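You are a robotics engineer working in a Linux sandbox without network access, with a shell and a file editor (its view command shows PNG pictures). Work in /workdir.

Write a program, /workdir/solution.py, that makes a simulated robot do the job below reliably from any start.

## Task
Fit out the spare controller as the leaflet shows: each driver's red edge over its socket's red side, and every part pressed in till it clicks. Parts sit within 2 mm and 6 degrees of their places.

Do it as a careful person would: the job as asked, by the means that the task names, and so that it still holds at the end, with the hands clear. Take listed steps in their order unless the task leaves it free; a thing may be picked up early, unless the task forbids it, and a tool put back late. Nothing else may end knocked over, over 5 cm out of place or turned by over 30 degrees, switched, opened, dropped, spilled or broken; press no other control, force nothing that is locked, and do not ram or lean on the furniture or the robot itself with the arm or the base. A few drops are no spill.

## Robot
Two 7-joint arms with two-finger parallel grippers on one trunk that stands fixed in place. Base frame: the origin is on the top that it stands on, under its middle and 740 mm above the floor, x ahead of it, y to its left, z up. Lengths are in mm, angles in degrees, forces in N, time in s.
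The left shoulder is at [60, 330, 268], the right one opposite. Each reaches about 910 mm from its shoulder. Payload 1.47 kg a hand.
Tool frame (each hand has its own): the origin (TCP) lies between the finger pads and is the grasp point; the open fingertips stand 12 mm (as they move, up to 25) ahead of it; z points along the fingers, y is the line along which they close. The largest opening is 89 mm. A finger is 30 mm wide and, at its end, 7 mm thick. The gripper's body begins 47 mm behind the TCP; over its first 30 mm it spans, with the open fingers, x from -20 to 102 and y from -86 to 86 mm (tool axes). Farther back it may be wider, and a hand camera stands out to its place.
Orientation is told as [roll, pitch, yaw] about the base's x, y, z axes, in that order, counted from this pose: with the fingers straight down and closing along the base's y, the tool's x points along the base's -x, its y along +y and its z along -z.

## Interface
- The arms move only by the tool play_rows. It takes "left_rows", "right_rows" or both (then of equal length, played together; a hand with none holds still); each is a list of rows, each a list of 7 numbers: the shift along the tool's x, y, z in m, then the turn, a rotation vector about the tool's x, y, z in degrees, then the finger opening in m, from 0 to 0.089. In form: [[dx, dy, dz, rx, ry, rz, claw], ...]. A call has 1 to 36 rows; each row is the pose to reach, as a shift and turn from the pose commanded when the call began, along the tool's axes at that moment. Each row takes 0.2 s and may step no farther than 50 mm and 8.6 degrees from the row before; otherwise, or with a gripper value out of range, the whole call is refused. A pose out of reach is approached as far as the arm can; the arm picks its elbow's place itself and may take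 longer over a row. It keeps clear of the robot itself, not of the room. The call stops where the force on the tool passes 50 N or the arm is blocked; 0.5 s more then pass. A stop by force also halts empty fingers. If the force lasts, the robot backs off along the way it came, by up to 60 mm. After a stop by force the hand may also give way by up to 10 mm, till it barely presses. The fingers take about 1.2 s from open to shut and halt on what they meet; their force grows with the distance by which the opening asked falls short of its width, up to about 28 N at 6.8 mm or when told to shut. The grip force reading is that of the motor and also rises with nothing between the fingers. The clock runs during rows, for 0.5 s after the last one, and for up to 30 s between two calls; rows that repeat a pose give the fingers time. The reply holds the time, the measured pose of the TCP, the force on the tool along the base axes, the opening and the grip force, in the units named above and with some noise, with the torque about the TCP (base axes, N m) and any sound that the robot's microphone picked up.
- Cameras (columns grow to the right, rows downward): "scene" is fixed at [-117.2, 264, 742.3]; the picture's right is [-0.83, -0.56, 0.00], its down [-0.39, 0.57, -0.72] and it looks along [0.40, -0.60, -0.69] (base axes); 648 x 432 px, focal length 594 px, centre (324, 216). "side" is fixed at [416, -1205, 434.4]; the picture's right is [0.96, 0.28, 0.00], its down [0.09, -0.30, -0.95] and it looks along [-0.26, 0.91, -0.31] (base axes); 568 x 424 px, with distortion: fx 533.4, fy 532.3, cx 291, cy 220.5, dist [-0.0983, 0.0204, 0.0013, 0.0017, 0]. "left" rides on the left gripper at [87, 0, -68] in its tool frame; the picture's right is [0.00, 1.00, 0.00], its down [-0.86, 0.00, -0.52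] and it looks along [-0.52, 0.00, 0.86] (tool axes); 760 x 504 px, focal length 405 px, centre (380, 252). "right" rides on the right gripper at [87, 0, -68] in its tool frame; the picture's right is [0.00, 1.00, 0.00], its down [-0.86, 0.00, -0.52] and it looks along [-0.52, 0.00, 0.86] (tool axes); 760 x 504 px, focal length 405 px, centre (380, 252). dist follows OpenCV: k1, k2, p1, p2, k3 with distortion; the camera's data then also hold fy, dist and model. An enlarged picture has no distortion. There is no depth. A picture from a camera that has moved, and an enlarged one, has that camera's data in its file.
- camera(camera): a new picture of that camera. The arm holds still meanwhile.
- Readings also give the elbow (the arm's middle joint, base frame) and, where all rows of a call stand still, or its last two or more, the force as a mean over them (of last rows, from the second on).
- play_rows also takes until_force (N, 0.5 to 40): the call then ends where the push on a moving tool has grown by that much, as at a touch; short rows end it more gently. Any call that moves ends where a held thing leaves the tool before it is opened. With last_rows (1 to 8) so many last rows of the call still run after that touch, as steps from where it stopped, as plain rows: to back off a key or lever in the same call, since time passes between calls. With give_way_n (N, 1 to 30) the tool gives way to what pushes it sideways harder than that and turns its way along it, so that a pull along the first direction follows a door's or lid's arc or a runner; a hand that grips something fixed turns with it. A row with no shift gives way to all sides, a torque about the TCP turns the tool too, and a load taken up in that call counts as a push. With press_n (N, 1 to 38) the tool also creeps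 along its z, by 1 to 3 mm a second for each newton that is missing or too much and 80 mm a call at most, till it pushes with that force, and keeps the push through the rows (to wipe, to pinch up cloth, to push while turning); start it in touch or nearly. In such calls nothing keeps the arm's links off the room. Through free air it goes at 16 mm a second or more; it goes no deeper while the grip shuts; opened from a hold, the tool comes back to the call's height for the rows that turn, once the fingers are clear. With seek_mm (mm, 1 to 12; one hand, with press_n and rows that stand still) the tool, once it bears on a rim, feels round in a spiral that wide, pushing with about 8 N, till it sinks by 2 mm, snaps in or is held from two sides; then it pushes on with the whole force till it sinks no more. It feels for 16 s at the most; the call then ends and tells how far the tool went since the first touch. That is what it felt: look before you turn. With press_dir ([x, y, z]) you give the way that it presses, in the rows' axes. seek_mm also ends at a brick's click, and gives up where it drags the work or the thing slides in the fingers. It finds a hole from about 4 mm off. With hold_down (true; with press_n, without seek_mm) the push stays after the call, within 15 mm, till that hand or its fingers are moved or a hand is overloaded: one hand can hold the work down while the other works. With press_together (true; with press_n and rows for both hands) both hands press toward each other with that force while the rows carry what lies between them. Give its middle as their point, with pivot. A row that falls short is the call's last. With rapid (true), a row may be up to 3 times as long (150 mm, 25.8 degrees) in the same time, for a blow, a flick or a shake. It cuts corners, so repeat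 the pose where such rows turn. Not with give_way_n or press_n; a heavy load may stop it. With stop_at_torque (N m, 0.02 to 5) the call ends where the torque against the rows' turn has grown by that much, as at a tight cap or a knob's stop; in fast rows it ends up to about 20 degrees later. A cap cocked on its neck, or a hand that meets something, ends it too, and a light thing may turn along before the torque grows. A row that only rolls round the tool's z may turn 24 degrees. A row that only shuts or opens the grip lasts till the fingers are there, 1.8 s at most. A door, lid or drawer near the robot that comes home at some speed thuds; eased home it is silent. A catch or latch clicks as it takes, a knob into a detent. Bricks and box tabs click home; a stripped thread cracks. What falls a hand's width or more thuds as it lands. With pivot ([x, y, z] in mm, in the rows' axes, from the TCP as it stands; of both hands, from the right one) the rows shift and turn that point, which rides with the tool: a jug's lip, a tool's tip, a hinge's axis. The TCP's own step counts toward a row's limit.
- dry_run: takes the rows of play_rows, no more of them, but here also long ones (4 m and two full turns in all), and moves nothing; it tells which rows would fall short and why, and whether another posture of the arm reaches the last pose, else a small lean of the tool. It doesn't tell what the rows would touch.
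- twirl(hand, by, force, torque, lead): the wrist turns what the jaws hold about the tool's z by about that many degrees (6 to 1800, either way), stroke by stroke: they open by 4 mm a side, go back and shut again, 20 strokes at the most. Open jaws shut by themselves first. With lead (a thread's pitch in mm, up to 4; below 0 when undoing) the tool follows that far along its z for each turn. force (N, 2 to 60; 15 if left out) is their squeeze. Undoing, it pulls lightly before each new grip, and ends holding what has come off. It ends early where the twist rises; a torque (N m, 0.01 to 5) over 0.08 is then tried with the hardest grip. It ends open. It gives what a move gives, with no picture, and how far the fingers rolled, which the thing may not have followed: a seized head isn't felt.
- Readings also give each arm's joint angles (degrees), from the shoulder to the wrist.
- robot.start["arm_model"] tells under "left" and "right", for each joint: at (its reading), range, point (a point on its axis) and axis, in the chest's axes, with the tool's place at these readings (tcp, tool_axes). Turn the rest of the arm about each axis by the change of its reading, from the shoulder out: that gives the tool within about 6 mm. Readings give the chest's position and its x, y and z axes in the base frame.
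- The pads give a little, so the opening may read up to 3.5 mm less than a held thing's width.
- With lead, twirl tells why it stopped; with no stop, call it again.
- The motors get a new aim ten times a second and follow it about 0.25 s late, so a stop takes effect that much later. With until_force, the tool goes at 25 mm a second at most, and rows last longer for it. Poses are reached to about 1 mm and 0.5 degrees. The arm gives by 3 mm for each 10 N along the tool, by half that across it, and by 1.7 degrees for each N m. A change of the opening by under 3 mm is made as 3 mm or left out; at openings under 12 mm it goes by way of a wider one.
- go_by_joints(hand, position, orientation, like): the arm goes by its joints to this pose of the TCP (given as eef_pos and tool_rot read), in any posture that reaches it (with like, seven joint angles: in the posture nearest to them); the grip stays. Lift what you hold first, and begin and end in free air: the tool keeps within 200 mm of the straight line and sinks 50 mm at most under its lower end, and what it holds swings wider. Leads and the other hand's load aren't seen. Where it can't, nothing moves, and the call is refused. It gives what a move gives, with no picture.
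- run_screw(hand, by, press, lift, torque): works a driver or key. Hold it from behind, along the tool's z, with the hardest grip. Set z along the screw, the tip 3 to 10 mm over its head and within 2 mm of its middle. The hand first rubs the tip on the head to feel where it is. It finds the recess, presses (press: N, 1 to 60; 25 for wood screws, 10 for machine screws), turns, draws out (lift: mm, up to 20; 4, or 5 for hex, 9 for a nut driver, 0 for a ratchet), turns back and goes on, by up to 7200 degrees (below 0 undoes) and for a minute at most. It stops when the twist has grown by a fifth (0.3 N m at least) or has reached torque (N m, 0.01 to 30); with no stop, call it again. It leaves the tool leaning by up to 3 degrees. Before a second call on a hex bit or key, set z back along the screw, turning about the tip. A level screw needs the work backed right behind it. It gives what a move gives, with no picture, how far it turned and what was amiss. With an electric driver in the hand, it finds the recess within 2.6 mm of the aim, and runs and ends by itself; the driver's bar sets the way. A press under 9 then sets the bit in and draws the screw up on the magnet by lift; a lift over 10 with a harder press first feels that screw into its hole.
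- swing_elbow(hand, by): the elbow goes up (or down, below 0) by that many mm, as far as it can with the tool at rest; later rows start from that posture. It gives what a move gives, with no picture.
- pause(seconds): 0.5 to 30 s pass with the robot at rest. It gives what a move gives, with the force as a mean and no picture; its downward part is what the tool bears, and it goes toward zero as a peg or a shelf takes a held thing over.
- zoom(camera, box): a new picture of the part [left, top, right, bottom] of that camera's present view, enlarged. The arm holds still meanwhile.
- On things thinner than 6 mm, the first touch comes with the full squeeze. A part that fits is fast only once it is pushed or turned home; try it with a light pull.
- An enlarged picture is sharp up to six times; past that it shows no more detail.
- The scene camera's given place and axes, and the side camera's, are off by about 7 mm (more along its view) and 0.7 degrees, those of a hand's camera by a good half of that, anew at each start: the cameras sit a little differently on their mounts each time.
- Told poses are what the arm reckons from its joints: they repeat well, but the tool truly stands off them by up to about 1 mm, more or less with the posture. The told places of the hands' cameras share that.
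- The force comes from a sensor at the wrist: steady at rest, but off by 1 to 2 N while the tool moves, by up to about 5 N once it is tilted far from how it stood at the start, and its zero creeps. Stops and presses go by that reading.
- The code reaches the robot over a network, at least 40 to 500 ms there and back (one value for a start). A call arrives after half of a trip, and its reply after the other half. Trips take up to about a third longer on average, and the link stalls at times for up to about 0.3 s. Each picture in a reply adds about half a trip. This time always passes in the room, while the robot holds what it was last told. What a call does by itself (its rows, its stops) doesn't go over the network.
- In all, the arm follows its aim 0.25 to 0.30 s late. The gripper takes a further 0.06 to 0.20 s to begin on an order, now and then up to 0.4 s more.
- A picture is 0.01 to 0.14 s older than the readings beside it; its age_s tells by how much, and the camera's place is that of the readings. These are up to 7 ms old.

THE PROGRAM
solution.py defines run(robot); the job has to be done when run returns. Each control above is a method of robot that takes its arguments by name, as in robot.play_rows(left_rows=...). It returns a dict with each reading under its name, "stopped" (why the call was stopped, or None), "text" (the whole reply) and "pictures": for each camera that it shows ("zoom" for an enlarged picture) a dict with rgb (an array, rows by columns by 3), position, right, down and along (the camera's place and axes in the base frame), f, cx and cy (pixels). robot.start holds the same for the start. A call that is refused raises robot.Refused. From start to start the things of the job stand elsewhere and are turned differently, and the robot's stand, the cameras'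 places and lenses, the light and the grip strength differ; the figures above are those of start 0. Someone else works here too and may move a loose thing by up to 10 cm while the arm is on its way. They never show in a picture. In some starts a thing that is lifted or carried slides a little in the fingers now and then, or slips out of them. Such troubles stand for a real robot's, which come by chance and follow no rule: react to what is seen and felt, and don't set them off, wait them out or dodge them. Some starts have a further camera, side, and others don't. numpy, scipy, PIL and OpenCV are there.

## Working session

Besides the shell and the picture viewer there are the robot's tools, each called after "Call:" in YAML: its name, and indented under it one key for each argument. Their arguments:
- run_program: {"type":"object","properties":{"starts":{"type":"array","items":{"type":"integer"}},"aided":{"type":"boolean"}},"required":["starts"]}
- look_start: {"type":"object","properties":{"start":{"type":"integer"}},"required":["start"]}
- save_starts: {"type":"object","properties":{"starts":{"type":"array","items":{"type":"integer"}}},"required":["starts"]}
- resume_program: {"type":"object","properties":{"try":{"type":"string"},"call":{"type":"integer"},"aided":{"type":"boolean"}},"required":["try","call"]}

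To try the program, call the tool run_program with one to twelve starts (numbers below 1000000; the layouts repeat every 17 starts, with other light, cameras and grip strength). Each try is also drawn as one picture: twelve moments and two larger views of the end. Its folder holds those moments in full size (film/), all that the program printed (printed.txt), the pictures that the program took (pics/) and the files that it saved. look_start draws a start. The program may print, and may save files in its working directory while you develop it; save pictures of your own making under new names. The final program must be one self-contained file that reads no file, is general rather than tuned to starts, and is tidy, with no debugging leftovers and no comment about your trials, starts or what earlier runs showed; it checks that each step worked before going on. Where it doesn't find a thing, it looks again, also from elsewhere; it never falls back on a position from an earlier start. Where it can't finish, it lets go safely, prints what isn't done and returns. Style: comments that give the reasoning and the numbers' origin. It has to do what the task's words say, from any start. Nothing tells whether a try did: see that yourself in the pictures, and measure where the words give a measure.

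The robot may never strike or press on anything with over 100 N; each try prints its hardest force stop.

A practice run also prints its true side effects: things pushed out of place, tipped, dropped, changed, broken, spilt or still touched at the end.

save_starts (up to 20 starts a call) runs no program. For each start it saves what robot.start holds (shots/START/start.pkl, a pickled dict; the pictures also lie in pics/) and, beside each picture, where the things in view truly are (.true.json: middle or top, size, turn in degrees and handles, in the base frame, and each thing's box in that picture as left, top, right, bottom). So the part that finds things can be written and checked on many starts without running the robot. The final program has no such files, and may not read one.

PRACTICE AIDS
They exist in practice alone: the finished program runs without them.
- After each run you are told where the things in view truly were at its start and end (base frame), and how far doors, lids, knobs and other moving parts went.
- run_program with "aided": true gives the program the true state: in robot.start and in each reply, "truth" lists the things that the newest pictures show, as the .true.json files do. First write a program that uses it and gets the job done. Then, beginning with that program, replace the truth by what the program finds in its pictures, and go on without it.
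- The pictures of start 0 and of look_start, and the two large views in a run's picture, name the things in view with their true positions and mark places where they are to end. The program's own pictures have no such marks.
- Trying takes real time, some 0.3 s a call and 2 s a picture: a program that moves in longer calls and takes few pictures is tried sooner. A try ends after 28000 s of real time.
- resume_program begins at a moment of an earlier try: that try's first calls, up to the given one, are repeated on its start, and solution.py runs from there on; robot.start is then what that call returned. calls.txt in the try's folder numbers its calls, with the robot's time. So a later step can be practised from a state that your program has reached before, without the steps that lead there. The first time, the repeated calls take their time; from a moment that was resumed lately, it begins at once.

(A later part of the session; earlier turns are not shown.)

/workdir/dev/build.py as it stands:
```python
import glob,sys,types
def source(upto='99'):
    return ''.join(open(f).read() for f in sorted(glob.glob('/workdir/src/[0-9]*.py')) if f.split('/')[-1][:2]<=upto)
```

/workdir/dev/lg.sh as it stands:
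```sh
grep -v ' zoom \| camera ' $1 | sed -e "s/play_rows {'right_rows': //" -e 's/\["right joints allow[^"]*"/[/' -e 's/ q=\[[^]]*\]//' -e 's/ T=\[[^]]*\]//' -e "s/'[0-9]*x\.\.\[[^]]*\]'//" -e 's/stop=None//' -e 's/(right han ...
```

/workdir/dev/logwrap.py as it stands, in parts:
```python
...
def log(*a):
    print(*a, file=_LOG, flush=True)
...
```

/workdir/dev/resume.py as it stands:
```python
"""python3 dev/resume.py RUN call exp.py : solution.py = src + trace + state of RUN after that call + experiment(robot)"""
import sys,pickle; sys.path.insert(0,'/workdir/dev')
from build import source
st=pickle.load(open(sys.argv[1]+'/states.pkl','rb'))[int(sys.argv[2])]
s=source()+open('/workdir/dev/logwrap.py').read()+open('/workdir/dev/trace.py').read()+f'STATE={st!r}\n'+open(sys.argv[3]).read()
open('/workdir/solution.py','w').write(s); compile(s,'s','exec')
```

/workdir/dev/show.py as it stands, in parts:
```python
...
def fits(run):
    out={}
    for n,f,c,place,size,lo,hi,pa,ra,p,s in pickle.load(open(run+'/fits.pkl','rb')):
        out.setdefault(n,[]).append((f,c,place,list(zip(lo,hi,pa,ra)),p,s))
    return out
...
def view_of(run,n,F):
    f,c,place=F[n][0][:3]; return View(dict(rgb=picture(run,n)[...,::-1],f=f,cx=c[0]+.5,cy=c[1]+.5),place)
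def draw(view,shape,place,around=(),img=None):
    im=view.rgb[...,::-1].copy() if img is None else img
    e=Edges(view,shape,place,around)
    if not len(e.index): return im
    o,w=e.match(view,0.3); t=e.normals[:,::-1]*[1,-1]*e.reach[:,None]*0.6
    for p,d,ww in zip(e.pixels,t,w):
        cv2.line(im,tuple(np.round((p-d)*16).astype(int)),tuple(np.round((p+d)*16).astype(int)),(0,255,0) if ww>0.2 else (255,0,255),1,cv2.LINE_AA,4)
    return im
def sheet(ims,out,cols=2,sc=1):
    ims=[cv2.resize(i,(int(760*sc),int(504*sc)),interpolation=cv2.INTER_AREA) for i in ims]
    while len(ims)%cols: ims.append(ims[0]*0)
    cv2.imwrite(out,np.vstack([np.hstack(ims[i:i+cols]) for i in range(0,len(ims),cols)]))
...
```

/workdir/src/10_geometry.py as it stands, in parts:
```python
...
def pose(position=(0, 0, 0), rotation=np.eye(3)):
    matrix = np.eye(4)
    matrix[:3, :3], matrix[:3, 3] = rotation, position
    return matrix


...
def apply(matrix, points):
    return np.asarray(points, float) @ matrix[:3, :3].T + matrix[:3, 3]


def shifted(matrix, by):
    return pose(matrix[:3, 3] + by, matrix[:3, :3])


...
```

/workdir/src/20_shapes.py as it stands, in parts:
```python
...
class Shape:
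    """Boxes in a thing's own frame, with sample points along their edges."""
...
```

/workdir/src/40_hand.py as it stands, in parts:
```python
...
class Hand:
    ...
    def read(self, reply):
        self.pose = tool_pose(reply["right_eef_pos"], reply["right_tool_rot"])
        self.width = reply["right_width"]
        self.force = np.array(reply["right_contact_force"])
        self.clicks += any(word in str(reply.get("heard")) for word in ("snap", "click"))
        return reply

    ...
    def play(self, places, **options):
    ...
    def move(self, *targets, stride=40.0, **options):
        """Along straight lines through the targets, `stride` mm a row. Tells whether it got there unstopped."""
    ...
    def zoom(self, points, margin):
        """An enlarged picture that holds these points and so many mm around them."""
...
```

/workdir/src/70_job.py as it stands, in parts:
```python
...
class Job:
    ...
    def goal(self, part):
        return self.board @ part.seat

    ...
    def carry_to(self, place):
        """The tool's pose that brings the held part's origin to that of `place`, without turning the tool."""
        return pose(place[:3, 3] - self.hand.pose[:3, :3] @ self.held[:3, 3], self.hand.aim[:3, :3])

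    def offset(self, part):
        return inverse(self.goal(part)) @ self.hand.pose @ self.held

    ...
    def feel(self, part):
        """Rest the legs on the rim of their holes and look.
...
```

Call:
run_program:
  starts: [0,3,8,1]

```text
start 0: the program ran to its end; ended at 481 s after 405 calls; force stops 0; side effects: none; picture: runs/018_start0/film.png
truly, at the start (base frame, mm): blue stepper driver middle [137.0, -131.0, 16.0], turned -90.0 degrees; blue stepper driver middle [188.0, -80.0, 16.0], turned -90.0 degrees; blue stepper driver middle [241.0, -130.0, 16.0], turned -90.0 degrees; gold stepper driver middle [189.0, -130.0, 16.0], turned -90.0 degrees; gold stepper driver middle [136.0, -81.0, 16.0], turned -90.0 degrees; red fuse middle [283.0, -473.0, 15.0], turned -108.0 degrees; blue fuse middle [195.0, -444.0, 15.0], turned -108.0 degrees; yellow fuse middle [239.0, -458.0, 15.0], turned -108.0 degrees; bed relay middle [326.0, -487.0, 22.0], turned -108.0 degrees; fan bridge middle [391.0, -396.0, 22.0], turned -91.0 degrees; carriage leaflet middle [549.0, 188.0, 133.0], turned -90.0 degrees; carriage wheel middle [230.0, -12.0, 17.0], turned -90.0 degrees; thumb nut middle [266.0, 160.0, 41.0], turned -90.0 degrees; wheel stand middle [230.0, -12.0, 9.0], turned -90.0 degrees; carriage wheel middle [266.0, 160.0, 19.0], turned -90.0 degrees; front plate middle [236.0, 188.0, 38.0], turned -90.0 degrees
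truly, at the end (base frame, mm): blue stepper driver middle [277.0, -305.0, 26.0], turned -90.0 degrees; blue stepper driver middle [277.0, -247.0, 26.0], turned -90.0 degrees; blue stepper driver middle [277.0, -276.0, 26.0], turned -90.0 degrees; gold stepper driver middle [277.0, -363.0, 26.0], turned -90.0 degrees; gold stepper driver middle [277.0, -334.0, 26.0], turned -90.0 degrees; red fuse middle [221.0, -243.0, 25.0], turned -90.0 degrees; blue fuse middle [221.0, -281.0, 25.0], turned -90.0 degrees; yellow fuse middle [221.0, -319.0, 24.0], turned -90.0 degrees; bed relay middle [280.0, -431.0, 13.0], turned -108.0 degrees; fan bridge middle [391.0, -396.0, 22.0], turned -91.0 degrees; carriage leaflet middle [549.0, 188.0, 133.0], turned -90.0 degrees; carriage wheel middle [230.0, -12.0, 17.0], turned -90.0 degrees; thumb nut middle [266.0, 160.0, 41.0], turned -90.0 degrees; wheel stand middle [230.0, -12.0, 9.0], turned -90.0 degrees; carriage wheel middle [266.0, 160.0, 19.0], turned -90.0 degrees; fuse stand middle [263.0, -462.0, 7.0], turned -108.0 degrees
relay in its socket: it slipped out of the fingers
relay in its socket: it is no longer where it was seen
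relay in its socket: the fingers did not close on it
relay in its socket: it is no longer where it was seen
relay in its socket: it is not found
Not done: relay in its socket, fan bridge in its posts

start 3: the program ran to its end; ended at 586 s after 451 calls; force stops 0; side effects: none; picture: runs/018_start3/film.png
truly, at the start (base frame, mm): blue stepper driver middle [241.0, -240.0, 16.0], turned -100.0 degrees; blue stepper driver middle [301.0, -199.0, 16.0], turned -100.0 degrees; blue stepper driver middle [343.0, -258.0, 16.0], turned -100.0 degrees; gold stepper driver middle [292.0, -249.0, 16.0], turned -100.0 degrees; gold stepper driver middle [250.0, -190.0, 16.0], turned -100.0 degrees; red fuse middle [171.0, -607.0, 15.0], turned -104.0 degrees; blue fuse middle [81.0, -584.0, 15.0], turned -104.0 degrees; yellow fuse middle [126.0, -596.0, 15.0], turned -104.0 degrees; bed relay middle [215.0, -618.0, 22.0], turned -104.0 degrees; fan bridge middle [314.0, -430.0, 22.0], turned -108.0 degrees; carriage leaflet middle [549.0, 88.0, 133.0], turned -90.0 degrees; thumb nut middle [266.0, 60.0, 41.0], turned -90.0 degrees; carriage wheel middle [266.0, 60.0, 19.0], turned -90.0 degrees; carriage wheel middle [230.0, -112.0, 17.0], turned -90.0 degrees; thumb nut middle [266.0, 116.0, 41.0], turned -90.0 degrees; front plate middle [236.0, 88.0, 38.0], turned -90.0 degrees
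truly, at the end (base frame, mm): blue stepper driver middle [277.0, -347.0, 26.0], turned -90.0 degrees; blue stepper driver middle [277.0, -376.0, 26.0], turned -90.0 degrees; blue stepper driver middle [277.0, -405.0, 26.0], turned -90.0 degrees; gold stepper driver middle [277.0, -434.0, 26.0], turned -90.0 degrees; gold stepper driver middle [277.0, -463.0, 26.0], turned -90.0 degrees; red fuse middle [221.0, -343.0, 24.0], turned -90.0 degrees; blue fuse middle [221.0, -381.0, 24.0], turned -90.0 degrees; yellow fuse middle [221.0, -419.0, 25.0], turned -90.0 degrees; bed relay middle [215.0, -459.0, 34.0], turned -90.0 degrees; fan bridge middle [352.0, -405.0, 22.0], turned -90.0 degrees; carriage leaflet middle [549.0, 88.0, 133.0], turned -90.0 degrees; thumb nut middle [266.0, 60.0, 41.0], turned -90.0 degrees; carriage wheel middle [266.0, 60.0, 19.0], turned -90.0 degrees; carriage wheel middle [230.0, -112.0, 17.0], turned -90.0 degrees; thumb nut middle [266.0, 116.0, 41.0], turned -90.0 degrees; front plate middle [236.0, 88.0, 38.0], turned -90.0 degrees
relay in its socket: it is not seen in its holes
relay in its socket: it is no longer where it was seen
relay in its socket: it is not found
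relay in its socket: it is not found
relay in its socket: it is not found
Not done: relay in its socket, fan bridge in its posts

start 8: the program ran to its end; ended at 531 s after 358 calls; force stops 0; side effects: none; picture: runs/018_start8/film.png
truly, at the start (base frame, mm): blue stepper driver middle [139.0, -252.0, 16.0], turned -98.0 degrees; blue stepper driver middle [197.0, -209.0, 16.0], turned -98.0 degrees; blue stepper driver middle [242.0, -266.0, 16.0], turned -98.0 degrees; gold stepper driver middle [190.0, -259.0, 16.0], turned -98.0 degrees; gold stepper driver middle [146.0, -202.0, 16.0], turned -98.0 degrees; red fuse middle [182.0, -569.0, 15.0], turned -80.0 degrees; blue fuse middle [92.0, -585.0, 15.0], turned -80.0 degrees; yellow fuse middle [137.0, -577.0, 15.0], turned -80.0 degrees; bed relay middle [228.0, -561.0, 22.0], turned -80.0 degrees; fan bridge middle [383.0, -342.0, 22.0], turned -117.0 degrees; carriage leaflet middle [549.0, 88.0, 133.0], turned -90.0 degrees; thumb nut middle [266.0, 60.0, 41.0], turned -90.0 degrees; fuse stand middle [160.0, -573.0, 7.0], turned -80.0 degrees; thumb nut middle [266.0, 116.0, 41.0], turned -90.0 degrees; front plate middle [236.0, 88.0, 38.0], turned -90.0 degrees; carriage wheel middle [230.0, -112.0, 17.0], turned -90.0 degrees
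truly, at the end (base frame, mm): blue stepper driver middle [277.0, -376.0, 26.0], turned -90.0 degrees; blue stepper driver middle [277.0, -347.0, 26.0], turned -90.0 degrees; blue stepper driver middle [277.0, -405.0, 26.0], turned -90.0 degrees; gold stepper driver middle [277.0, -463.0, 26.0], turned -90.0 degrees; gold stepper driver middle [277.0, -434.0, 26.0], turned -90.0 degrees; red fuse middle [221.0, -343.0, 25.0], turned -90.0 degrees; blue fuse middle [221.0, -381.0, 24.0], turned -90.0 degrees; yellow fuse middle [221.0, -419.0, 25.0], turned -90.0 degrees; bed relay middle [221.0, -459.0, 30.0], turned -90.0 degrees; fan bridge middle [277.0, -405.0, 36.0], turned -90.0 degrees; carriage leaflet middle [549.0, 88.0, 133.0], turned -90.0 degrees; thumb nut middle [266.0, 60.0, 41.0], turned -90.0 degrees; thumb nut middle [266.0, 116.0, 41.0], turned -90.0 degrees; front plate middle [236.0, 88.0, 38.0], turned -90.0 degrees; antistatic mat middle [194.0, -234.0, 2.0], turned -98.0 degrees; carriage wheel middle [230.0, -112.0, 17.0], turned -90.0 degrees
All ten parts are pressed home.

start 1: the program ran to its end; ended at 111 s after 96 calls; force stops 0; side effects: driver y is still touched; picture: runs/018_start1/film.png
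truly, at the start (base frame, mm): blue stepper driver middle [232.0, -239.0, 16.0], turned -86.0 degrees; blue stepper driver middle [281.0, -186.0, 16.0], turned -86.0 degrees; blue stepper driver middle [336.0, -232.0, 16.0], turned -86.0 degrees; gold stepper driver middle [284.0, -236.0, 16.0], turned -86.0 degrees; gold stepper driver middle [229.0, -190.0, 16.0], turned -86.0 degrees; red fuse middle [375.0, -568.0, 15.0], turned -73.0 degrees; blue fuse middle [287.0, -595.0, 15.0], turned -73.0 degrees; yellow fuse middle [331.0, -581.0, 15.0], turned -73.0 degrees; bed relay middle [419.0, -555.0, 22.0], turned -73.0 degrees; fan bridge middle [377.0, -378.0, 22.0], turned -60.0 degrees; carriage leaflet middle [549.0, 88.0, 133.0], turned -90.0 degrees; thumb nut middle [266.0, 60.0, 41.0], turned -90.0 degrees; controller leaflet middle [588.0, -387.0, 133.0], turned -95.0 degrees; fuse stand middle [353.0, -575.0, 7.0], turned -73.0 degrees; carriage wheel middle [230.0, -112.0, 17.0], turned -90.0 degrees; wheel stand middle [230.0, -112.0, 9.0], turned -90.0 degrees
truly, at the end (base frame, mm): blue stepper driver middle [232.0, -239.0, 16.0], turned -86.0 degrees; blue stepper driver middle [279.0, -346.0, 44.0], turned -90.0 degrees; blue stepper driver middle [336.0, -232.0, 16.0], turned -86.0 degrees; gold stepper driver middle [284.0, -236.0, 16.0], turned -86.0 degrees; gold stepper driver middle [229.0, -190.0, 16.0], turned -86.0 degrees; red fuse middle [375.0, -568.0, 15.0], turned -73.0 degrees; blue fuse middle [287.0, -595.0, 15.0], turned -73.0 degrees; yellow fuse middle [331.0, -581.0, 15.0], turned -73.0 degrees; bed relay middle [419.0, -555.0, 22.0], turned -73.0 degrees; fan bridge middle [377.0, -378.0, 22.0], turned -60.0 degrees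; antistatic mat middle [283.0, -211.0, 2.0], turned -86.0 degrees; carriage leaflet middle [549.0, 88.0, 133.0], turned -90.0 degrees; carriage wheel middle [230.0, -112.0, 17.0], turned -90.0 degrees; wheel stand middle [230.0, -112.0, 9.0], turned -90.0 degrees; fuse stand middle [353.0, -575.0, 7.0], turned -73.0 degrees; controller leaflet middle [588.0, -387.0, 133.0], turned -95.0 degrees
blue driver in socket X: its legs do not go in
Not done: blue driver in socket X, blue driver in socket Y, blue driver in socket Z, gold driver in socket E1, gold driver in socket E2, red fuse in the 10 A holder, blue fuse in the 15 A holder, yellow fuse in the 20 A holder, relay in its socket, fan bridge in its posts
```

```bash
cd /workdir; python3 dev/sum.py runs/018_*
```

```text
== 018_start0 Not done: relay in its socket, fan bridge in its posts
|blue X#5 S e0.84 s1.17 P *26 s0.24 |blue Y#64 e0.65 s1.19 P *26 s0.20 |blue Z#108 *16 e0.14 s0.25 |gold E1#135 e1.16 s1.30 P *22 s0.15 |gold E2#177 *13 e0.35 s0.21 |red 10 A#204 *10 e0.49 s0.52 |blue 15 A#232 *11 e0.79 s0.72 |yellow 20 A#263 *9 e0.89 s0.82 P s-0.2 |relay#307 ![it slipped out of the fingers #317] S ![it is no longer where it was seen #329] S ![the fingers did not close on it #350] S J J J ![it is no longer where it was seen #377] S ![it is not found #403]
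== 018_start1 Not done: blue driver in socket X, blue driver in socket Y, blue driver in socket Z, gold 
|blue X#5 S MISS5.64 MISS5.53 MISS6.05 MISS5.85 MISS5.65 MISS5.86 ![its legs do not go in #96]
== 018_start3 Not done: relay in its socket, fan bridge in its posts
|blue X#5 S SETDOWN *13 e-0.0 s0.27 |blue Y#71 e0.95 s1.20 P *29 s0.19 |blue Z#111 e1.15 s1.17 P *28 s0.20 |gold E1#151 e1.15 s1.15 P *31 s0.19 |gold E2#193 *18 e0.45 s0.25 |red 10 A#221 e2.8 s2.72 P *15 s0.30 |blue 15 A#261 *10 e0.3 s0.51 |yellow 20 A#290 *9 e0.9 s0.71 |relay#318 MISS5.51 e5.23 sNone ![it is not seen in its holes #362] S ![it is no longer where it was seen #374] S ![it is not found #399] S ![it is not found #423] S ![it is not found #449]
== 018_start8 All ten parts are pressed home.
|blue X#5 S e1.45 s1.21 P *24 s0.21 |blue Y#60 *15 e-0.2 s0.27 |blue Z#90 *12 e-0.1 s0.24 |gold E1#117 *15 e0.35 s0.23 |gold E2#144 *14 e-0.0 s0.26 |red 10 A#172 *15 e0.7 s0.70 |blue 15 A#202 J J e2.99 s2.94 P *19 s0.13 |yellow 20 A#254 *14 e0.8 s0.63 |relay#285 e2.91 s3.31 P *16 s0.33 |bridge#327 *16 e-1.3 s0.52
```

```bash
cd /workdir; sh dev/lg.sh runs/018_start1/log.txt 140 | awk '/>> pick/{c=1} c' | grep -v '^>>' | head -42; grep 'calibrate T' runs/018_*/log.txt
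```

```text
#21 } t=27.5 p=[384.7, -380.1, 264.5] r=[0.0, -0.1, -179.9] F=[0.3, 0.0, 0.4] w=24.0 g=0.0  []
#22 dry {'right_rows': } -> 'every row is in reach'
#23 } t=30.0 p=[280.8, -190.6, 81.4] r=[0.0, -0.2, -175.6] F=[0.5, 0.0, 0.4] w=24.0 g=0.0  []
   locate pic24 n=27 g=3 r=9 -> [ 283.6  -190.89   16.77][0.07 0.06 4.3 ] s=0.64 d=[2.32 0.42 6.77] cpu=0.2
#25 } t=31.1 p=[283.0, -190.6, 63.9] r=[-0.1, -0.1, -175.6] F=[0.1, -0.1, 0.3] w=24.0 g=0.1  []
#26 , 'until_force': 5} t=32.5 p=[283.0, -191.2, 47.7] r=[-0.1, -0.1, -175.6] F=[0.6, 0.3, 0.1] w=24.0 g=0.0  []
#27 } t=33.9 p=[283.0, -191.1, 47.9] r=[-0.1, -0.1, -175.6] F=[0.4, 0.4, 1.0] w=10.9 g=27.6  []
#28 } t=35.5 p=[283.3, -190.8, 60.0] r=[-0.1, -0.1, -175.6] F=[0.4, -0.2, 0.0] w=10.2 g=28.1  []
<< pick None held [ 0.67 -0.   31.13][180.  -0.   0.]
#29 dry {'right_rows': } -> 'every row is in reach'
#30 } t=38.6 p=[278.6, -352.0, 77.6] r=[-0.1, -0.3, -179.7] F=[0.5, 0.0, 0.3] w=10.2 g=28.0  []
   locate pic31 n=27 g=1 r=6 -> [ 272.6  -358.2    46.17][0.13 0.34 0.35] s=0.53 d=[-6.51 -6.25 -0.29] cpu=0.1
   locate pic31 n=27 g=9 r=10 -> [ 275.71 -358.15   46.43][  0.14 -15.38   0.36] s=0.53 d=[-3.4  -6.21 -0.03] cpu=0.3
   locate pic31 n=112 g=1 r=4 -> [ 279.34 -410.81   28.34][-0.06 -0.01  0.31] s=0.77 d=[ 0.09  0.25 -0.02] cpu=0.3
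<< measure View off [-6.46 -5.37 17.89][0.19 0.34 0.05]
<< hover None 
#32 } t=41.2 p=[285.0, -344.3, 70.5] r=[-0.2, -0.3, -179.8] F=[0.5, 0.1, 0.2] w=10.2 g=27.9  []
#33 , 'until_force': 3} t=43.5 p=[284.6, -344.7, 64.5] r=[-0.1, -0.2, -179.7] F=[0.6, 0.1, 0.3] w=10.2 g=28.0 stop=stopped in row 9 FORCE
#34 } t=44.6 p=[284.5, -344.6, 64.5] r=[-0.1, -0.3, -179.7] F=[-0.3, 0.3, 3.5] w=10.2 g=28.2  []
   locate pic35 n=27 g=1 r=2 -> [ 278.53 -350.81   33.06][0.16 0.37 0.39] s=0.56 d=[ 0.03 -0.02 -0.02] cpu=0.1
   locate pic35 n=27 g=9 r=10 -> [ 276.49 -350.83   32.07][ 0.11 10.5   0.4 ] s=0.54 d=[-2.02 -0.04 -1.01] cpu=0.3
   locate pic35 n=112 g=1 r=4 -> [ 279.48 -410.58   28.28][-0.05 -0.02  0.31] s=0.75 d=[ 0.13  0.22 -0.06] cpu=0.2
<< measure View off [-0.62  1.77  4.82][0.21 0.39 0.08]
<< feel None off [0.54 1.84 6.05][0.21 0.39 0.08]
#36 } t=46.1 p=[284.5, -344.8, 67.5] r=[-0.1, -0.3, -179.7] F=[0.6, 0.0, 0.1] w=10.2 g=27.7  []
#37 } t=47.0 p=[283.6, -346.2, 67.7] r=[-0.2, -0.2, -179.8] F=[0.4, 0.2, 0.3] w=10.2 g=28.5  []
#38 , 'until_force': 5} t=48.9 p=[283.6, -345.8, 64.3] r=[-0.1, -0.2, -179.7] F=[0.7, 0.0, 0.6] w=10.2 g=27.7 stop=stopped in row 7 FORCE
#39 } t=49.9 p=[283.5, -346.0, 64.3] r=[-0.3, -0.2, -179.7] F=[0.6, 1.7, 3.6] w=10.2 g=27.8  []
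#40 } t=50.9 p=[283.6, -345.5, 64.1] r=[-0.2, -0.3, -179.7] F=[-0.7, 1.2, 6.8] w=10.2 g=28.0  []
<< enter False off [-0.37  1.    5.64][0.31 0.39 0.08]
#41 } t=52.1 p=[283.6, -345.9, 76.6] r=[-0.1, -0.3, -179.8] F=[0.3, 0.1, 0.0] w=10.2 g=27.8  []
   locate pic42 n=27 g=1 r=6 -> [ 281.63 -352.12   46.27][0.1  0.38 0.36] s=0.61 d=[ 2.85 -0.09 -0.11] cpu=0.1
   locate pic42 n=112 g=1 r=4 -> [ 279.43 -410.71   28.45][-0.07 -0.04  0.23] s=0.79 d=[-0.04 -0.12  0.17] cpu=0.3
<< measure View off [ 2.45  0.55 17.89][0.17 0.42 0.12]
<< hover None 
#43 } t=53.5 p=[280.4, -344.5, 69.7] r=[-0.1, -0.3, -179.7] F=[0.4, -0.3, 0.0] w=10.2 g=28.0  []
#44 , 'until_force': 3} t=55.6 p=[280.8, -344.2, 64.2] r=[-0.1, -0.3, -179.7] F=[0.5, 0.1, 0.3] w=10.2 g=27.9 stop=stopped in row 7 FORCE
#45 } t=56.6 p=[280.9, -344.1, 64.1] r=[-0.1, -0.3, -179.7] F=[-0.1, 0.3, 3.3] w=10.2 g=28.6  []
   locate pic46 n=27 g=1 r=2 -> [ 275.99 -350.41   33.66][0.07 0.39 0.54] s=0.61 d=[-2.96 -0.08 -0.11] cpu=0.1
   locate pic46 n=112 g=1 r=4 -> [ 279.43 -410.58   28.41][-0.07 -0.01  0.29] s=0.75 d=[ 0.    0.13 -0.04] cpu=0.2
<< measure View off [-3.14  2.18  5.33][0.14 0.41 0.24]
<< feel None off [-2.45  2.23  6.05][0.14 0.41 0.24]
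runs/018_start0/log.txt:<< calibrate True [ 83.5   -0.11 -66.39][-24.41 -24.36  87.67]
runs/018_start3/log.txt:<< calibrate True [ 85.37   1.1  -68.7 ][-24.39 -24.47  87.65]
runs/018_start8/log.txt:<< calibrate True [ 87.1   -0.23 -65.84][-24.39 -24.5   87.55]
```

```bash
cd /workdir && grep -A3 '>> calibrate' runs/018_*/log.txt | grep locate | cut -c1-170; python3 - <<'E'
import sys; sys.argv=['x']
exec(open('dev/show.py').read().split("if __name__")[0])
ims=[]
for r in ('018_start1','018_start3'):
    run='runs/'+r; F=fits(run); v=view_of(run,5,F); f,c,pl,b,p,s=F[5][0]
    im=cv2.convertScaleAbs(v.rgb[...,::-1],alpha=1.6); ims.append(draw(v,Shape(b),p,img=im))
sheet(ims,'/tmp/s.png',2,1.2)
E
```

```text
runs/018_start0/log.txt-   locate pic5 n=6 g=1 r=9 -> [ 387.52 -379.56  264.94][179.76   0.2   -0.25] s=0.75 d=[ 2.72 -0.56  0.64] cpu=0.0
runs/018_start1/log.txt-   locate pic5 n=6 g=1 r=9 -> [ 380.73 -382.56  265.64][-179.99   -0.2     0.29] s=0.32 d=[-3.97 -2.16  1.34] cpu=0.1
runs/018_start3/log.txt-   locate pic5 n=6 g=1 r=9 -> [ 385.9  -379.73  262.71][-179.98   -0.07   -0.09] s=0.72 d=[ 1.1   0.67 -1.59] cpu=0.0
runs/018_start8/log.txt-   locate pic5 n=6 g=1 r=9 -> [ 384.49 -380.63  265.43][179.95  -0.27  -0.38] s=0.73 d=[-0.11 -0.43  1.63] cpu=0.0
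```

View /tmp/s.png

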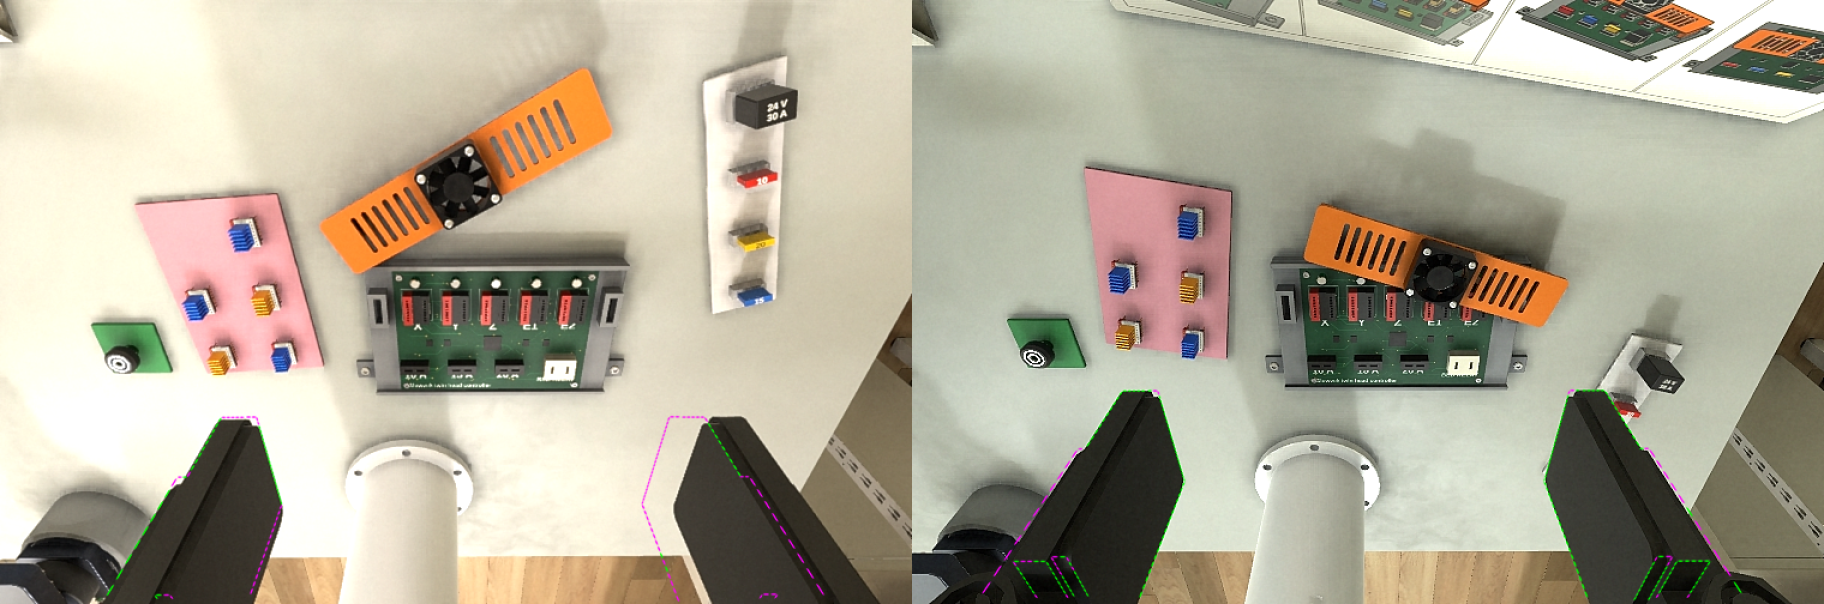

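```bash
cd /workdir && sh dev/lg.sh runs/018_start3/log.txt 140 | awk '/>> pick relay/{c=1} c' | grep -v '^>>\|n=112\|dry\|hover' | head -52
```

```text
#319 } t=435.0 p=[220.4, -418.5, 83.9] r=[-0.1, -0.1, 179.7] F=[0.3, 0.5, 0.2] w=35.9 g=0.1  []
#321 } t=437.6 p=[208.7, -617.3, 81.9] r=[-0.2, -0.2, 165.5] F=[0.3, 0.3, 0.2] w=35.9 g=0.1  []
   locate pic322 n=1 g=3 r=9 -> [ 214.81 -617.96   12.73][  0.02  -0.07 -14.32] s=0.93 d=[-0.24  0.07  0.03] cpu=0.1
#323 } t=439.3 p=[208.6, -616.2, 68.0] r=[-0.2, -0.1, 165.6] F=[0.4, 0.4, 0.2] w=35.9 g=0.1  []
#324 , 'until_force': 5} t=441.0 p=[208.7, -616.5, 48.3] r=[-0.1, -0.1, 165.6] F=[0.3, 0.4, 0.3] w=35.9 g=0.0  []
#325 } t=442.7 p=[208.7, -616.5, 48.4] r=[-0.1, -0.1, 165.6] F=[0.4, 0.4, 0.1] w=21.9 g=27.6  []
#326 } t=444.6 p=[209.0, -616.0, 60.8] r=[-0.1, -0.1, 165.6] F=[0.4, 0.4, -0.1] w=21.9 g=28.1  []
<< pick None held [ 6.35 -0.   35.65][180.  -0.   0.]
#328 } t=447.1 p=[214.3, -458.5, 75.5] r=[0.0, 0.0, 180.0] F=[0.6, 0.7, 0.1] w=21.9 g=28.0  []
   locate pic329 n=3 g=1 r=6 -> [ 220.85 -458.47   39.86][ 0.05 -0.23  0.01] s=0.74 d=[0.21 0.03 0.02] cpu=0.0
<< measure View off [ 0.63  0.06 19.39][-0.03 -0.27 -0.14]
#330 } t=448.7 p=[213.5, -456.1, 67.9] r=[0.1, -0.1, 180.0] F=[0.3, 0.5, 0.1] w=21.9 g=27.6  []
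#331 , 'until_force': 3} t=450.6 p=[213.9, -456.3, 64.0] r=[0.1, -0.1, 180.0] F=[0.2, 0.3, 0.4] w=21.9 g=28.2 stop=stopped in row 6 FORCE
#332 } t=452.1 p=[213.9, -456.3, 64.0] r=[0.1, -0.1, 180.0] F=[-0.4, 0.7, 3.6] w=21.9 g=28.0  []
   locate pic333 n=3 g=1 r=2 -> [ 220.26 -456.36   28.26][-0.01 -0.12 -0.01] s=0.74 d=[-0.13 -0.04 -0.09] cpu=0.0
<< measure View off [-0.18  2.45  7.85][-0.09 -0.16 -0.1 ]
<< feel None off [-0.82  2.46  7.  ][-0.09 -0.16 -0.1 ]
#334 } t=453.7 p=[213.9, -455.9, 66.9] r=[0.1, -0.1, 180.0] F=[0.4, 0.5, -0.1] w=21.9 g=27.5  []
#335 } t=454.8 p=[215.1, -459.0, 66.7] r=[0.1, -0.1, 180.0] F=[0.2, 0.3, -0.1] w=21.9 g=27.9  []
#336 , 'until_force': 5} t=457.1 p=[215.5, -458.7, 63.2] r=[0.1, 0.0, 180.0] F=[0.6, 0.9, 0.0] w=21.9 g=27.4 stop=stopped in row 7 FORCE
#337 } t=458.4 p=[215.6, -458.7, 63.2] r=[0.1, -0.1, 180.0] F=[-0.3, 0.9, 3.3] w=21.9 g=28.0  []
#338 } t=459.6 p=[215.6, -458.7, 63.1] r=[0.1, -0.1, 180.0] F=[-0.6, 1.5, 6.3] w=21.9 g=28.0  []
#339 } t=460.9 p=[215.4, -458.8, 62.9] r=[0.1, 0.0, -179.9] F=[-1.4, 1.8, 9.5] w=21.9 g=27.7  []
#340 } t=462.2 p=[215.4, -458.8, 62.8] r=[0.1, -0.1, -180.0] F=[-2.0, 2.0, 12.2] w=21.9 g=27.7  []
#341 } t=463.4 p=[214.8, -458.7, 62.5] r=[0.0, 0.0, -179.9] F=[-2.6, 2.2, 15.6] w=21.9 g=27.6  []
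#342 } t=464.7 p=[214.8, -458.5, 62.5] r=[0.2, 0.0, -180.0] F=[-2.7, 0.7, 18.0] w=21.9 g=27.8  []
<< enter False off [0.14 0.19 5.51][-0.19 -0.26 -0.1 ]
#343 } t=466.4 p=[214.7, -458.5, 74.9] r=[0.1, 0.0, 180.0] F=[0.2, 0.7, 0.0] w=21.9 g=28.0  []
   locate pic344 n=3 g=1 r=6 -> [ 221.13 -458.49   39.11][ 0.02 -0.35 -0.01] s=0.72 d=[0.65 0.07 0.79] cpu=0.0
<< measure View off [ 0.65  0.11 18.75][-0.07 -0.39 -0.12]
#345 } t=468.0 p=[213.7, -456.2, 68.1] r=[0.1, -0.1, -180.0] F=[0.1, 0.4, 0.0] w=21.9 g=27.7  []
#346 , 'until_force': 3} t=470.1 p=[214.0, -456.7, 63.8] r=[0.1, -0.1, 180.0] F=[0.1, 0.3, 0.7] w=21.9 g=28.2 stop=stopped in row 7 FORCE
#347 } t=471.4 p=[214.0, -456.7, 63.8] r=[0.1, -0.1, 180.0] F=[-0.4, 0.6, 3.5] w=21.9 g=27.3  []
   locate pic348 n=3 g=1 r=2 -> [ 220.28 -456.76   28.01][ 0.09 -0.12 -0.01] s=0.86 d=[-0.09 -0.07  0.01] cpu=0.0
<< measure View off [-0.11  1.91  7.78][ 0.01 -0.2  -0.07]
<< feel None off [-0.69  1.91  7.  ][ 0.01 -0.2  -0.07]
#349 } t=473.1 p=[214.0, -456.6, 67.3] r=[0.1, -0.1, 180.0] F=[0.1, 0.4, -0.1] w=21.9 g=28.5  []
#350 } t=474.1 p=[214.8, -458.4, 66.2] r=[0.1, -0.1, 180.0] F=[0.3, 0.6, -0.1] w=21.9 g=28.1  []
#351 , 'until_force': 5} t=476.2 p=[214.9, -458.6, 63.2] r=[0.1, 0.0, 180.0] F=[0.5, 0.7, 0.3] w=21.9 g=27.9 stop=stopped in row 6 FORCE
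#352 } t=477.4 p=[214.9, -458.7, 63.2] r=[0.1, -0.1, 180.0] F=[-0.3, 1.1, 3.3] w=21.9 g=28.0  []
#353 } t=478.7 p=[215.0, -458.7, 63.0] r=[0.1, -0.1, 180.0] F=[-0.3, 1.3, 5.9] w=21.9 g=27.7  []
#354 } t=479.9 p=[215.0, -458.7, 62.7] r=[0.1, -0.1, -180.0] F=[-1.1, 1.6, 8.4] w=21.9 g=27.6  []
#355 } t=481.2 p=[215.0, -458.5, 62.7] r=[0.3, 0.0, 180.0] F=[-1.7, 0.0, 12.0] w=21.9 g=27.9  []
#356 } t=482.5 p=[214.9, -458.5, 62.5] r=[0.3, 0.0, 180.0] F=[-2.3, -0.1, 14.6] w=21.9 g=27.5  []
#357 } t=483.7 p=[214.6, -458.6, 62.2] r=[0.2, 0.1, -180.0] F=[-1.5, 1.2, 17.1] w=21.9 g=27.9  []
#358 } t=485.0 p=[214.5, -458.6, 62.0] r=[0.2, 0.2, -179.9] F=[-1.9, 1.4, 20.6] w=21.9 g=27.8  []
<< enter True off [-0.   -0.04  5.23][-0.09 -0.5   0.03]
#359 } t=486.0 p=[214.5, -458.7, 62.0] r=[0.1, 0.1, -179.9] F=[-0.6, 0.9, 3.3] w=21.9 g=27.5  []
#360 } t=487.8 p=[214.7, -458.8, 61.2] r=[0.1, 0.1, -179.9] F=[0.1, 0.5, 0.1] w=30.0 g=0.0  []
#361 } t=489.4 p=[213.9, -458.6, 93.7] r=[0.1, 0.1, -179.9] F=[0.2, 0.4, -0.2] w=30.0 g=0.1  []
<< let_go None 
<< insert None 
```

```bash
cd /workdir && cat > dev/x7.py <<'E'
def experiment(robot):
    j=Job(robot); h=j.hand; part=j.parts[8]; k=part.kind; down=-j.board[:3,2]
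    h.move(shifted(h.aim,[0,0,8])); j.feel(part)
    for x,y in [(-1.6,0),(-1.0,0),(-.5,0),(0,0),(.5,0),(1.0,0),(1.6,0),(-.5,-.5),(-.5,.5),(0,-.3)]:
        h.move(shifted(h.aim,h.pose[:3,3]-h.aim[:3,3]+[0,0,8]),stride=3)
        h.move(j.carry_to(j.goal(part)@pose([x,y,k.legs+2.5]))); z=h.force; o0=j.offset(part)[:3,3]-[0,0,k.legs]
        tr=[]
        for i in range(8):
            h.play([shifted(h.aim,down*(2.5 if i==0 else 1.0))]*2); o=j.offset(part)[:3,3]-[0,0,k.legs]; f=h.force-z
            tr.append(f'{-o[2]:.1f}@{f[2]:.0f}')
            if f[2]>17 or o[2]<-3.5: break
        log('PROBE',x,y,'from',o0[:2],'end',o[:2],f[:2],' '.join(tr))
        if x in (0,-1.0): h.zoom(apply(j.goal(part),k.shape.corners),5)
E
python3 dev/resume.py runs/018_start3 333 dev/x7.py
```

```text
(no output)
```

Call:
resume_program:
  try: "018_start3"
  call: 333

```text
start 3: the program ran to its end; ended at 590 s after 107 calls; force stops 0; side effects: bed relay is still touched; picture: runs/019_start3/film.png
truly, at the start (base frame, mm): blue stepper driver middle [241.0, -240.0, 16.0], turned -100.0 degrees; blue stepper driver middle [301.0, -199.0, 16.0], turned -100.0 degrees; blue stepper driver middle [343.0, -258.0, 16.0], turned -100.0 degrees; gold stepper driver middle [292.0, -249.0, 16.0], turned -100.0 degrees; gold stepper driver middle [250.0, -190.0, 16.0], turned -100.0 degrees; red fuse middle [171.0, -607.0, 15.0], turned -104.0 degrees; blue fuse middle [81.0, -584.0, 15.0], turned -104.0 degrees; yellow fuse middle [126.0, -596.0, 15.0], turned -104.0 degrees; bed relay middle [215.0, -618.0, 22.0], turned -104.0 degrees; fan bridge middle [314.0, -430.0, 22.0], turned -108.0 degrees; carriage leaflet middle [549.0, 88.0, 133.0], turned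 -90.0 degrees; thumb nut middle [266.0, 60.0, 41.0], turned -90.0 degrees; carriage wheel middle [266.0, 60.0, 19.0], turned -90.0 degrees; carriage wheel middle [230.0, -112.0, 17.0], turned -90.0 degrees; thumb nut middle [266.0, 116.0, 41.0], turned -90.0 degrees; front plate middle [236.0, 88.0, 38.0], turned -90.0 degrees
truly, at the end (base frame, mm): blue stepper driver middle [277.0, -347.0, 26.0], turned -90.0 degrees; blue stepper driver middle [277.0, -376.0, 26.0], turned -90.0 degrees; blue stepper driver middle [277.0, -405.0, 26.0], turned -90.0 degrees; gold stepper driver middle [277.0, -434.0, 26.0], turned -90.0 degrees; gold stepper driver middle [277.0, -463.0, 26.0], turned -90.0 degrees; red fuse middle [221.0, -343.0, 24.0], turned -90.0 degrees; blue fuse middle [221.0, -381.0, 24.0], turned -90.0 degrees; yellow fuse middle [221.0, -419.0, 25.0], turned -90.0 degrees; bed relay middle [222.0, -459.0, 36.0], turned -90.0 degrees; fan bridge middle [352.0, -405.0, 22.0], turned -90.0 degrees; fuse stand middle [148.0, -601.0, 7.0], turned -104.0 degrees; carriage leaflet middle [549.0, 88.0, 133.0], turned -90.0 degrees; antistatic mat middle [296.0, -224.0, 2.0], turned -100.0 degrees; thumb nut middle [266.0, 60.0, 41.0], turned -90.0 degrees; carriage wheel middle [266.0, 60.0, 19.0], turned -90.0 degrees; controller leaflet middle [534.0, -458.0, 133.0], turned -99.0 degrees
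```

```bash
cd /workdir; d=$(ls -d runs/* | tail -1); echo $d; grep 'PROBE\|<< feel\|<< meas\|TROUBLE\|heard\|Error\|zoom' $d/log.txt | cut -c1-170
```

```text
runs/019_start3
#5 zoom right
<< measure View off [1.29 2.11 7.76][-0.   -0.31 -0.08]
<< feel None off [0.72 2.12 7.  ][-0.   -0.31 -0.08]
PROBE -1.6 0 from [-0.82  0.62] end [-0.49 -0.18] [-2.4  1.7] -0.4@1 0.1@2 0.5@5 0.5@6 0.6@9 1.5@11 1.7@12 1.9@15
PROBE -1.0 0 from [-0.99  0.52] end [-0.68 -0.08] [-2.2  1.9] -0.5@0 -0.1@2 0.8@5 1.0@6 1.4@8 1.4@10 1.7@12 2.0@15
#26 zoom right
PROBE -0.5 0 from [-0.49  0.22] end [ 0.14 -0.12] [-1.2  3. ] -0.4@1 -0.0@3 0.7@5 0.9@6 1.4@8 1.4@9 1.7@12 1.7@16
PROBE 0 0 from [0.01 0.22] end [0.21 0.03] [-2.6  1.7] -0.7@0 -0.2@2 0.6@5 0.9@6 1.3@8 1.3@10 1.3@13 1.5@16
#47 zoom right
PROBE 0.5 0 from [ 0.31 -0.28] end [ 0.21 -0.18] [-2.9  1.6] -0.3@1 -0.0@2 0.7@4 1.0@6 1.1@9 1.3@12 1.5@15 1.6@16
PROBE 1.0 0 from [ 0.51 -0.48] end [ 0.91 -0.08] [-3.5  1.9] -0.4@1 -0.0@3 0.7@5 0.7@6 0.7@10 0.8@13 0.8@16 0.9@19
PROBE 1.6 0 from [1.51 0.12] end [2.3  0.03] [-1.2  2.5] -0.1@-0 0.1@2 0.1@7 0.2@10 0.2@13 0.2@16 0.2@19
PROBE -0.5 -0.5 from [-0.49 -0.38] end [0.18 0.22] [-2.3  2. ] -0.5@1 -0.2@2 0.8@5 1.0@6 1.4@8 1.4@10 1.7@12 1.9@15
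PROBE -0.5 0.5 from [0.01 0.32] end [0.28 0.01] [-2.3 -1.1] -0.6@1 -0.2@2 0.6@4 0.8@5 1.3@8 1.5@9 1.7@12 1.8@15
PROBE 0 -0.3 from [0.11 0.12] end [ 0.31 -0.08] [-2.9  1.4] -0.3@1 0.1@2 0.6@5 0.8@6 1.2@9 1.2@10 1.3@13 1.4@16
#107 zoom right
```

```bash
cd /workdir && sh dev/lg.sh runs/014_start0/log.txt 125 | awk '/===== relay/{c=1} c' | grep -v '^>>' | sed -n 9,34p | cut -c1-125;  sh dev/lg.sh runs/018_start8/log.txt 125 | awk '/>> feel relay/{c=1} /<< let_go/{c=0} c' | grep -v '^>>\|locate'; for r in runs/018_start{0,3,8}; do grep -B1 '<< feel' $r/log.txt | grep measure | awk '{gsub(/[][]/," "); printf "%s ", $7}'; echo;  grep '<< enter' $r/log.txt | awk '{gsub(/[][]/," "); printf "(%s %s) ", $5,$6}'; echo; done
```

```text
#119 } t=164.6 p=[212.4, -360.2, 77.4] r=[-0.3, -1.4, 180.0] F=[0.0, 0.3, 0.0] w=22.1 g=28.0  []
  REL [-2.15 -0.36 19.81] [ 0.49  0.3  -0.19] 0.75 0.78 held [ 5.47  0.57 36.81] B [ 274.79 -306.18   19.33] [-0.3   0.54  0.
#121 } t=166.3 p=[214.0, -359.4, 69.7] r=[-0.2, -1.4, 180.0] F=[0.1, 0.1, 0.0] w=22.1 g=28.0  []
  REL [-0.83  0.49 12.06] [ 0.4   0.29 -0.22] 0.78 0.73 held [ 5.16  0.32 37.14] B [ 274.81 -305.99   19.07] [-0.3   0.54  0.
#123 , 'until_force': 3} t=168.9 p=[214.4, -359.9, 64.6] r=[-0.2, -1.4, -179.6] F=[0.1, -0.6, -0.3] w=22.1 g=27.8 stop=stoppe
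  REL [-0.43  0.01  6.63] [0.42 0.36 0.2 ] 0.79 0.71 held [ 5.12  0.25 37.68] B [ 274.83 -305.91   18.86] [-0.29  0.55  0.13]
#125 , 'press_n': 10, 'seek_mm': 3} t=176.0 p=[213.7, -358.7, 62.1] r=[1.2, -1.1, 179.5] F=[0.2, -1.1, 1.1] w=22.1 g=27.5 sto
  REL [-1.11  0.2   4.  ] [-0.99 -0.01 -0.69] 0.7 0.7 held [ 5.08  0.11 37.46] B [ 275.01 -305.75   19.22] [-0.3   0.57  0.1 
#127 } t=177.5 p=[213.8, -358.7, 62.1] r=[1.2, -1.1, 179.5] F=[-0.6, -0.3, 3.5] w=22.1 g=27.7  []
#128 } t=178.7 p=[213.8, -358.7, 62.1] r=[1.2, -1.1, 179.5] F=[-1.3, -0.2, 6.7] w=22.1 g=28.5  []
#129 } t=179.8 p=[213.8, -358.7, 62.1] r=[1.2, -1.2, 179.5] F=[-2.0, -0.2, 10.0] w=22.1 g=28.1  []
#130 } t=180.9 p=[213.9, -358.7, 61.8] r=[1.2, -1.1, 179.4] F=[-2.5, -0.1, 12.4] w=22.1 g=28.1  []
#131 } t=182.1 p=[213.9, -358.8, 61.3] r=[1.3, -1.1, 179.5] F=[-3.0, 0.0, 14.6] w=22.1 g=27.8  []
#132 } t=183.2 p=[213.9, -358.8, 61.2] r=[1.3, -1.2, 179.5] F=[-3.3, 0.1, 16.1] w=22.1 g=27.3  []
#133 } t=184.3 p=[213.9, -358.8, 60.8] r=[1.3, -1.2, 179.5] F=[-3.9, 0.3, 18.4] w=22.1 g=28.0  []
#134 } t=185.5 p=[213.9, -358.7, 60.3] r=[1.3, -1.2, 179.5] F=[-4.5, 0.5, 21.4] w=22.1 g=28.2  []
#135 } t=186.6 p=[213.9, -358.7, 60.2] r=[1.3, -1.2, 179.5] F=[-4.7, 0.6, 22.7] w=22.1 g=28.1  []
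#136 } t=187.8 p=[213.9, -358.8, 57.6] r=[1.2, -1.1, 179.5] F=[-3.8, 1.2, 18.0] w=22.1 g=27.6  [, 'heard: snap']
  REL [-1.08  0.24 -0.59] [-1.    0.12 -0.71] 0.66 0.69 held [ 4.71  0.11 37.58] B [ 274.85 -305.85   19.2 ] [-0.3   0.56  0.
#138 } t=189.9 p=[213.8, -358.8, 57.5] r=[1.2, -1.1, 179.5] F=[0.1, 0.2, 0.1] w=30.1 g=0.0  []
#140 } t=191.7 p=[213.5, -358.8, 86.9] r=[1.2, -1.1, 179.5] F=[0.0, 0.2, 0.0] w=30.1 g=0.0  []
#142 } t=193.8 p=[213.5, -358.8, 86.7] r=[1.2, -1.1, 179.5] F=[-0.1, 0.0, 0.1] w=88.8 g=0.1  []
#143 } t=195.1 p=[249.8, -304.6, 100.1] r=[-0.2, 0.0, 179.8] F=[0.0, 0.2, -0.1] w=88.8 g=0.0  []
#148 } t=198.3 p=[249.9, -304.9, 99.7] r=[-0.3, 0.1, -144.9] F=[-0.1, 0.2, 0.1] w=88.8 g=0.0  []
#153 } t=201.6 p=[249.6, -305.5, 100.5] r=[0.2, 0.0, -110.0] F=[-0.1, 0.2, 0.2] w=88.8 g=0.0  []
#158 } t=205.6 p=[250.3, -304.9, 99.7] r=[-0.2, 0.0, 180.0] F=[0.1, 0.3, 0.2] w=88.8 g=0.0  []
#297 } t=438.8 p=[216.1, -456.1, 68.2] r=[0.0, -0.1, -179.4] F=[-0.3, -0.3, -0.6] w=22.1 g=27.5  [, 'head pan, tilt: [-52.6, 
#298 , 'until_force': 3} t=441.1 p=[216.6, -456.4, 64.2] r=[0.0, 0.0, -179.5] F=[-0.4, -0.2, -0.1] w=22.1 g=28.3 stop=stopped
#299 } t=442.4 p=[216.6, -456.4, 64.2] r=[0.0, -0.1, -179.5] F=[-0.8, 0.0, 2.7] w=22.1 g=28.0  [, 'head pan, tilt: [-52.6, 53
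<< measure View off [-0.32  2.89  7.72][ 0.09 -0.12  0.47]
<< feel None off [-0.91  2.88  7.  ][ 0.09 -0.12  0.47]
#301 } t=444.4 p=[216.4, -456.4, 67.4] r=[0.0, 0.0, -179.4] F=[-0.1, -0.3, -0.9] w=22.1 g=27.9  [, 'head pan, tilt: [-52.6, 5
#302 } t=445.8 p=[217.7, -459.4, 67.2] r=[0.0, -0.1, -179.5] F=[-0.2, -0.1, -0.7] w=22.1 g=28.0  [, 'head pan, tilt: [-52.6, 
#303 , 'until_force': 5} t=448.3 p=[217.8, -459.3, 62.9] r=[0.0, 0.0, -179.5] F=[0.3, -0.1, -0.3] w=22.1 g=27.5 stop=stopped 
#304 } t=449.7 p=[217.8, -459.3, 62.9] r=[0.0, -0.1, -179.5] F=[-0.4, 0.3, 2.7] w=22.1 g=27.9  [, 'head pan, tilt: [-52.6, 53
#305 } t=451.1 p=[217.8, -459.3, 62.9] r=[0.0, -0.1, -179.5] F=[-1.1, 0.8, 5.8] w=22.1 g=27.7  [, 'head pan, tilt: [-52.6, 53
#306 } t=452.5 p=[217.8, -459.3, 62.8] r=[0.0, -0.1, -179.5] F=[-1.7, 0.9, 8.4] w=22.1 g=27.9  [, 'head pan, tilt: [-52.6, 53
#307 } t=453.9 p=[217.6, -459.3, 62.5] r=[0.0, -0.1, -179.5] F=[-2.3, 1.5, 11.4] w=22.1 g=27.8  [, 'head pan, tilt: [-52.6, 5
#308 } t=455.3 p=[217.1, -459.3, 62.7] r=[0.0, -0.1, -179.5] F=[-2.8, 1.9, 14.9] w=22.1 g=28.1  [, 'head pan, tilt: [-52.6, 5
#309 } t=456.7 p=[216.9, -459.1, 62.4] r=[0.2, 0.0, -179.6] F=[-2.4, 0.8, 16.5] w=22.1 g=27.9  [, 'head pan, tilt: [-52.6, 53
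#310 } t=458.1 p=[217.1, -459.0, 60.5] r=[0.2, 0.0, -179.6] F=[-1.8, 0.1, 15.4] w=22.1 g=28.0  [, 'head pan, tilt: [-52.6, 53
#311 } t=459.4 p=[217.1, -459.0, 60.1] r=[0.2, 0.0, -179.6] F=[-2.6, 0.9, 19.2] w=22.1 g=28.0  [, 'head pan, tilt: [-52.6, 53
<< enter True off [-0.34  0.14  2.91][-0.11 -0.22  0.37]
#312 } t=460.6 p=[217.1, -459.0, 60.1] r=[0.1, 0.0, -179.6] F=[-0.2, 0.8, 3.0] w=22.1 g=27.5  [, 'head pan, tilt: [-52.6, 53.
#313 } t=462.2 p=[217.2, -459.1, 59.2] r=[0.1, 0.0, -179.6] F=[0.0, -0.1, -0.8] w=29.9 g=0.0  [, 'head pan, tilt: [-52.6, 53.
#314 } t=464.0 p=[216.6, -459.2, 92.2] r=[0.1, 0.0, -179.6] F=[-0.3, 0.0, -0.6] w=29.9 g=0.0  [, 'head pan, tilt: [-52.6, 53.
6.48 6.55 6.73 6.58 6.69 7.78 5. 6.28 
(-0.1 -0.24) (-0. -0.2) (0.08 -0.33) (0.74 0.24) (-0.23 0.43) (0.16 0.17) (-0.33 0.12) (0.46 -0.28) 
6.59 6.43 6.45 6.45 6.49 5.83 5.32 6.71 7.85 7.78 
(-0.02 0.56) (-0.05 0.11) (-0.06 -0.08) (0.22 0.06) (-0.03 0.18) (0.44 0.15) (0.4 0.14) (-0.25 0.06) (0.14 0.19) (-0. -0.04) 
6.2 6.68 6.47 6.3 6.49 5.99 7.38 6.41 7.72 7.71 
(0.71 0.45) (-0.33 0.21) (-0.06 0.32) (-0.21 0.34) (0.05 -0.37) (0.32 0.15) (-0.23 -0.16) (-0.16 -0.28) (-0.34 0.14) (-1.29 -0.22) 
```

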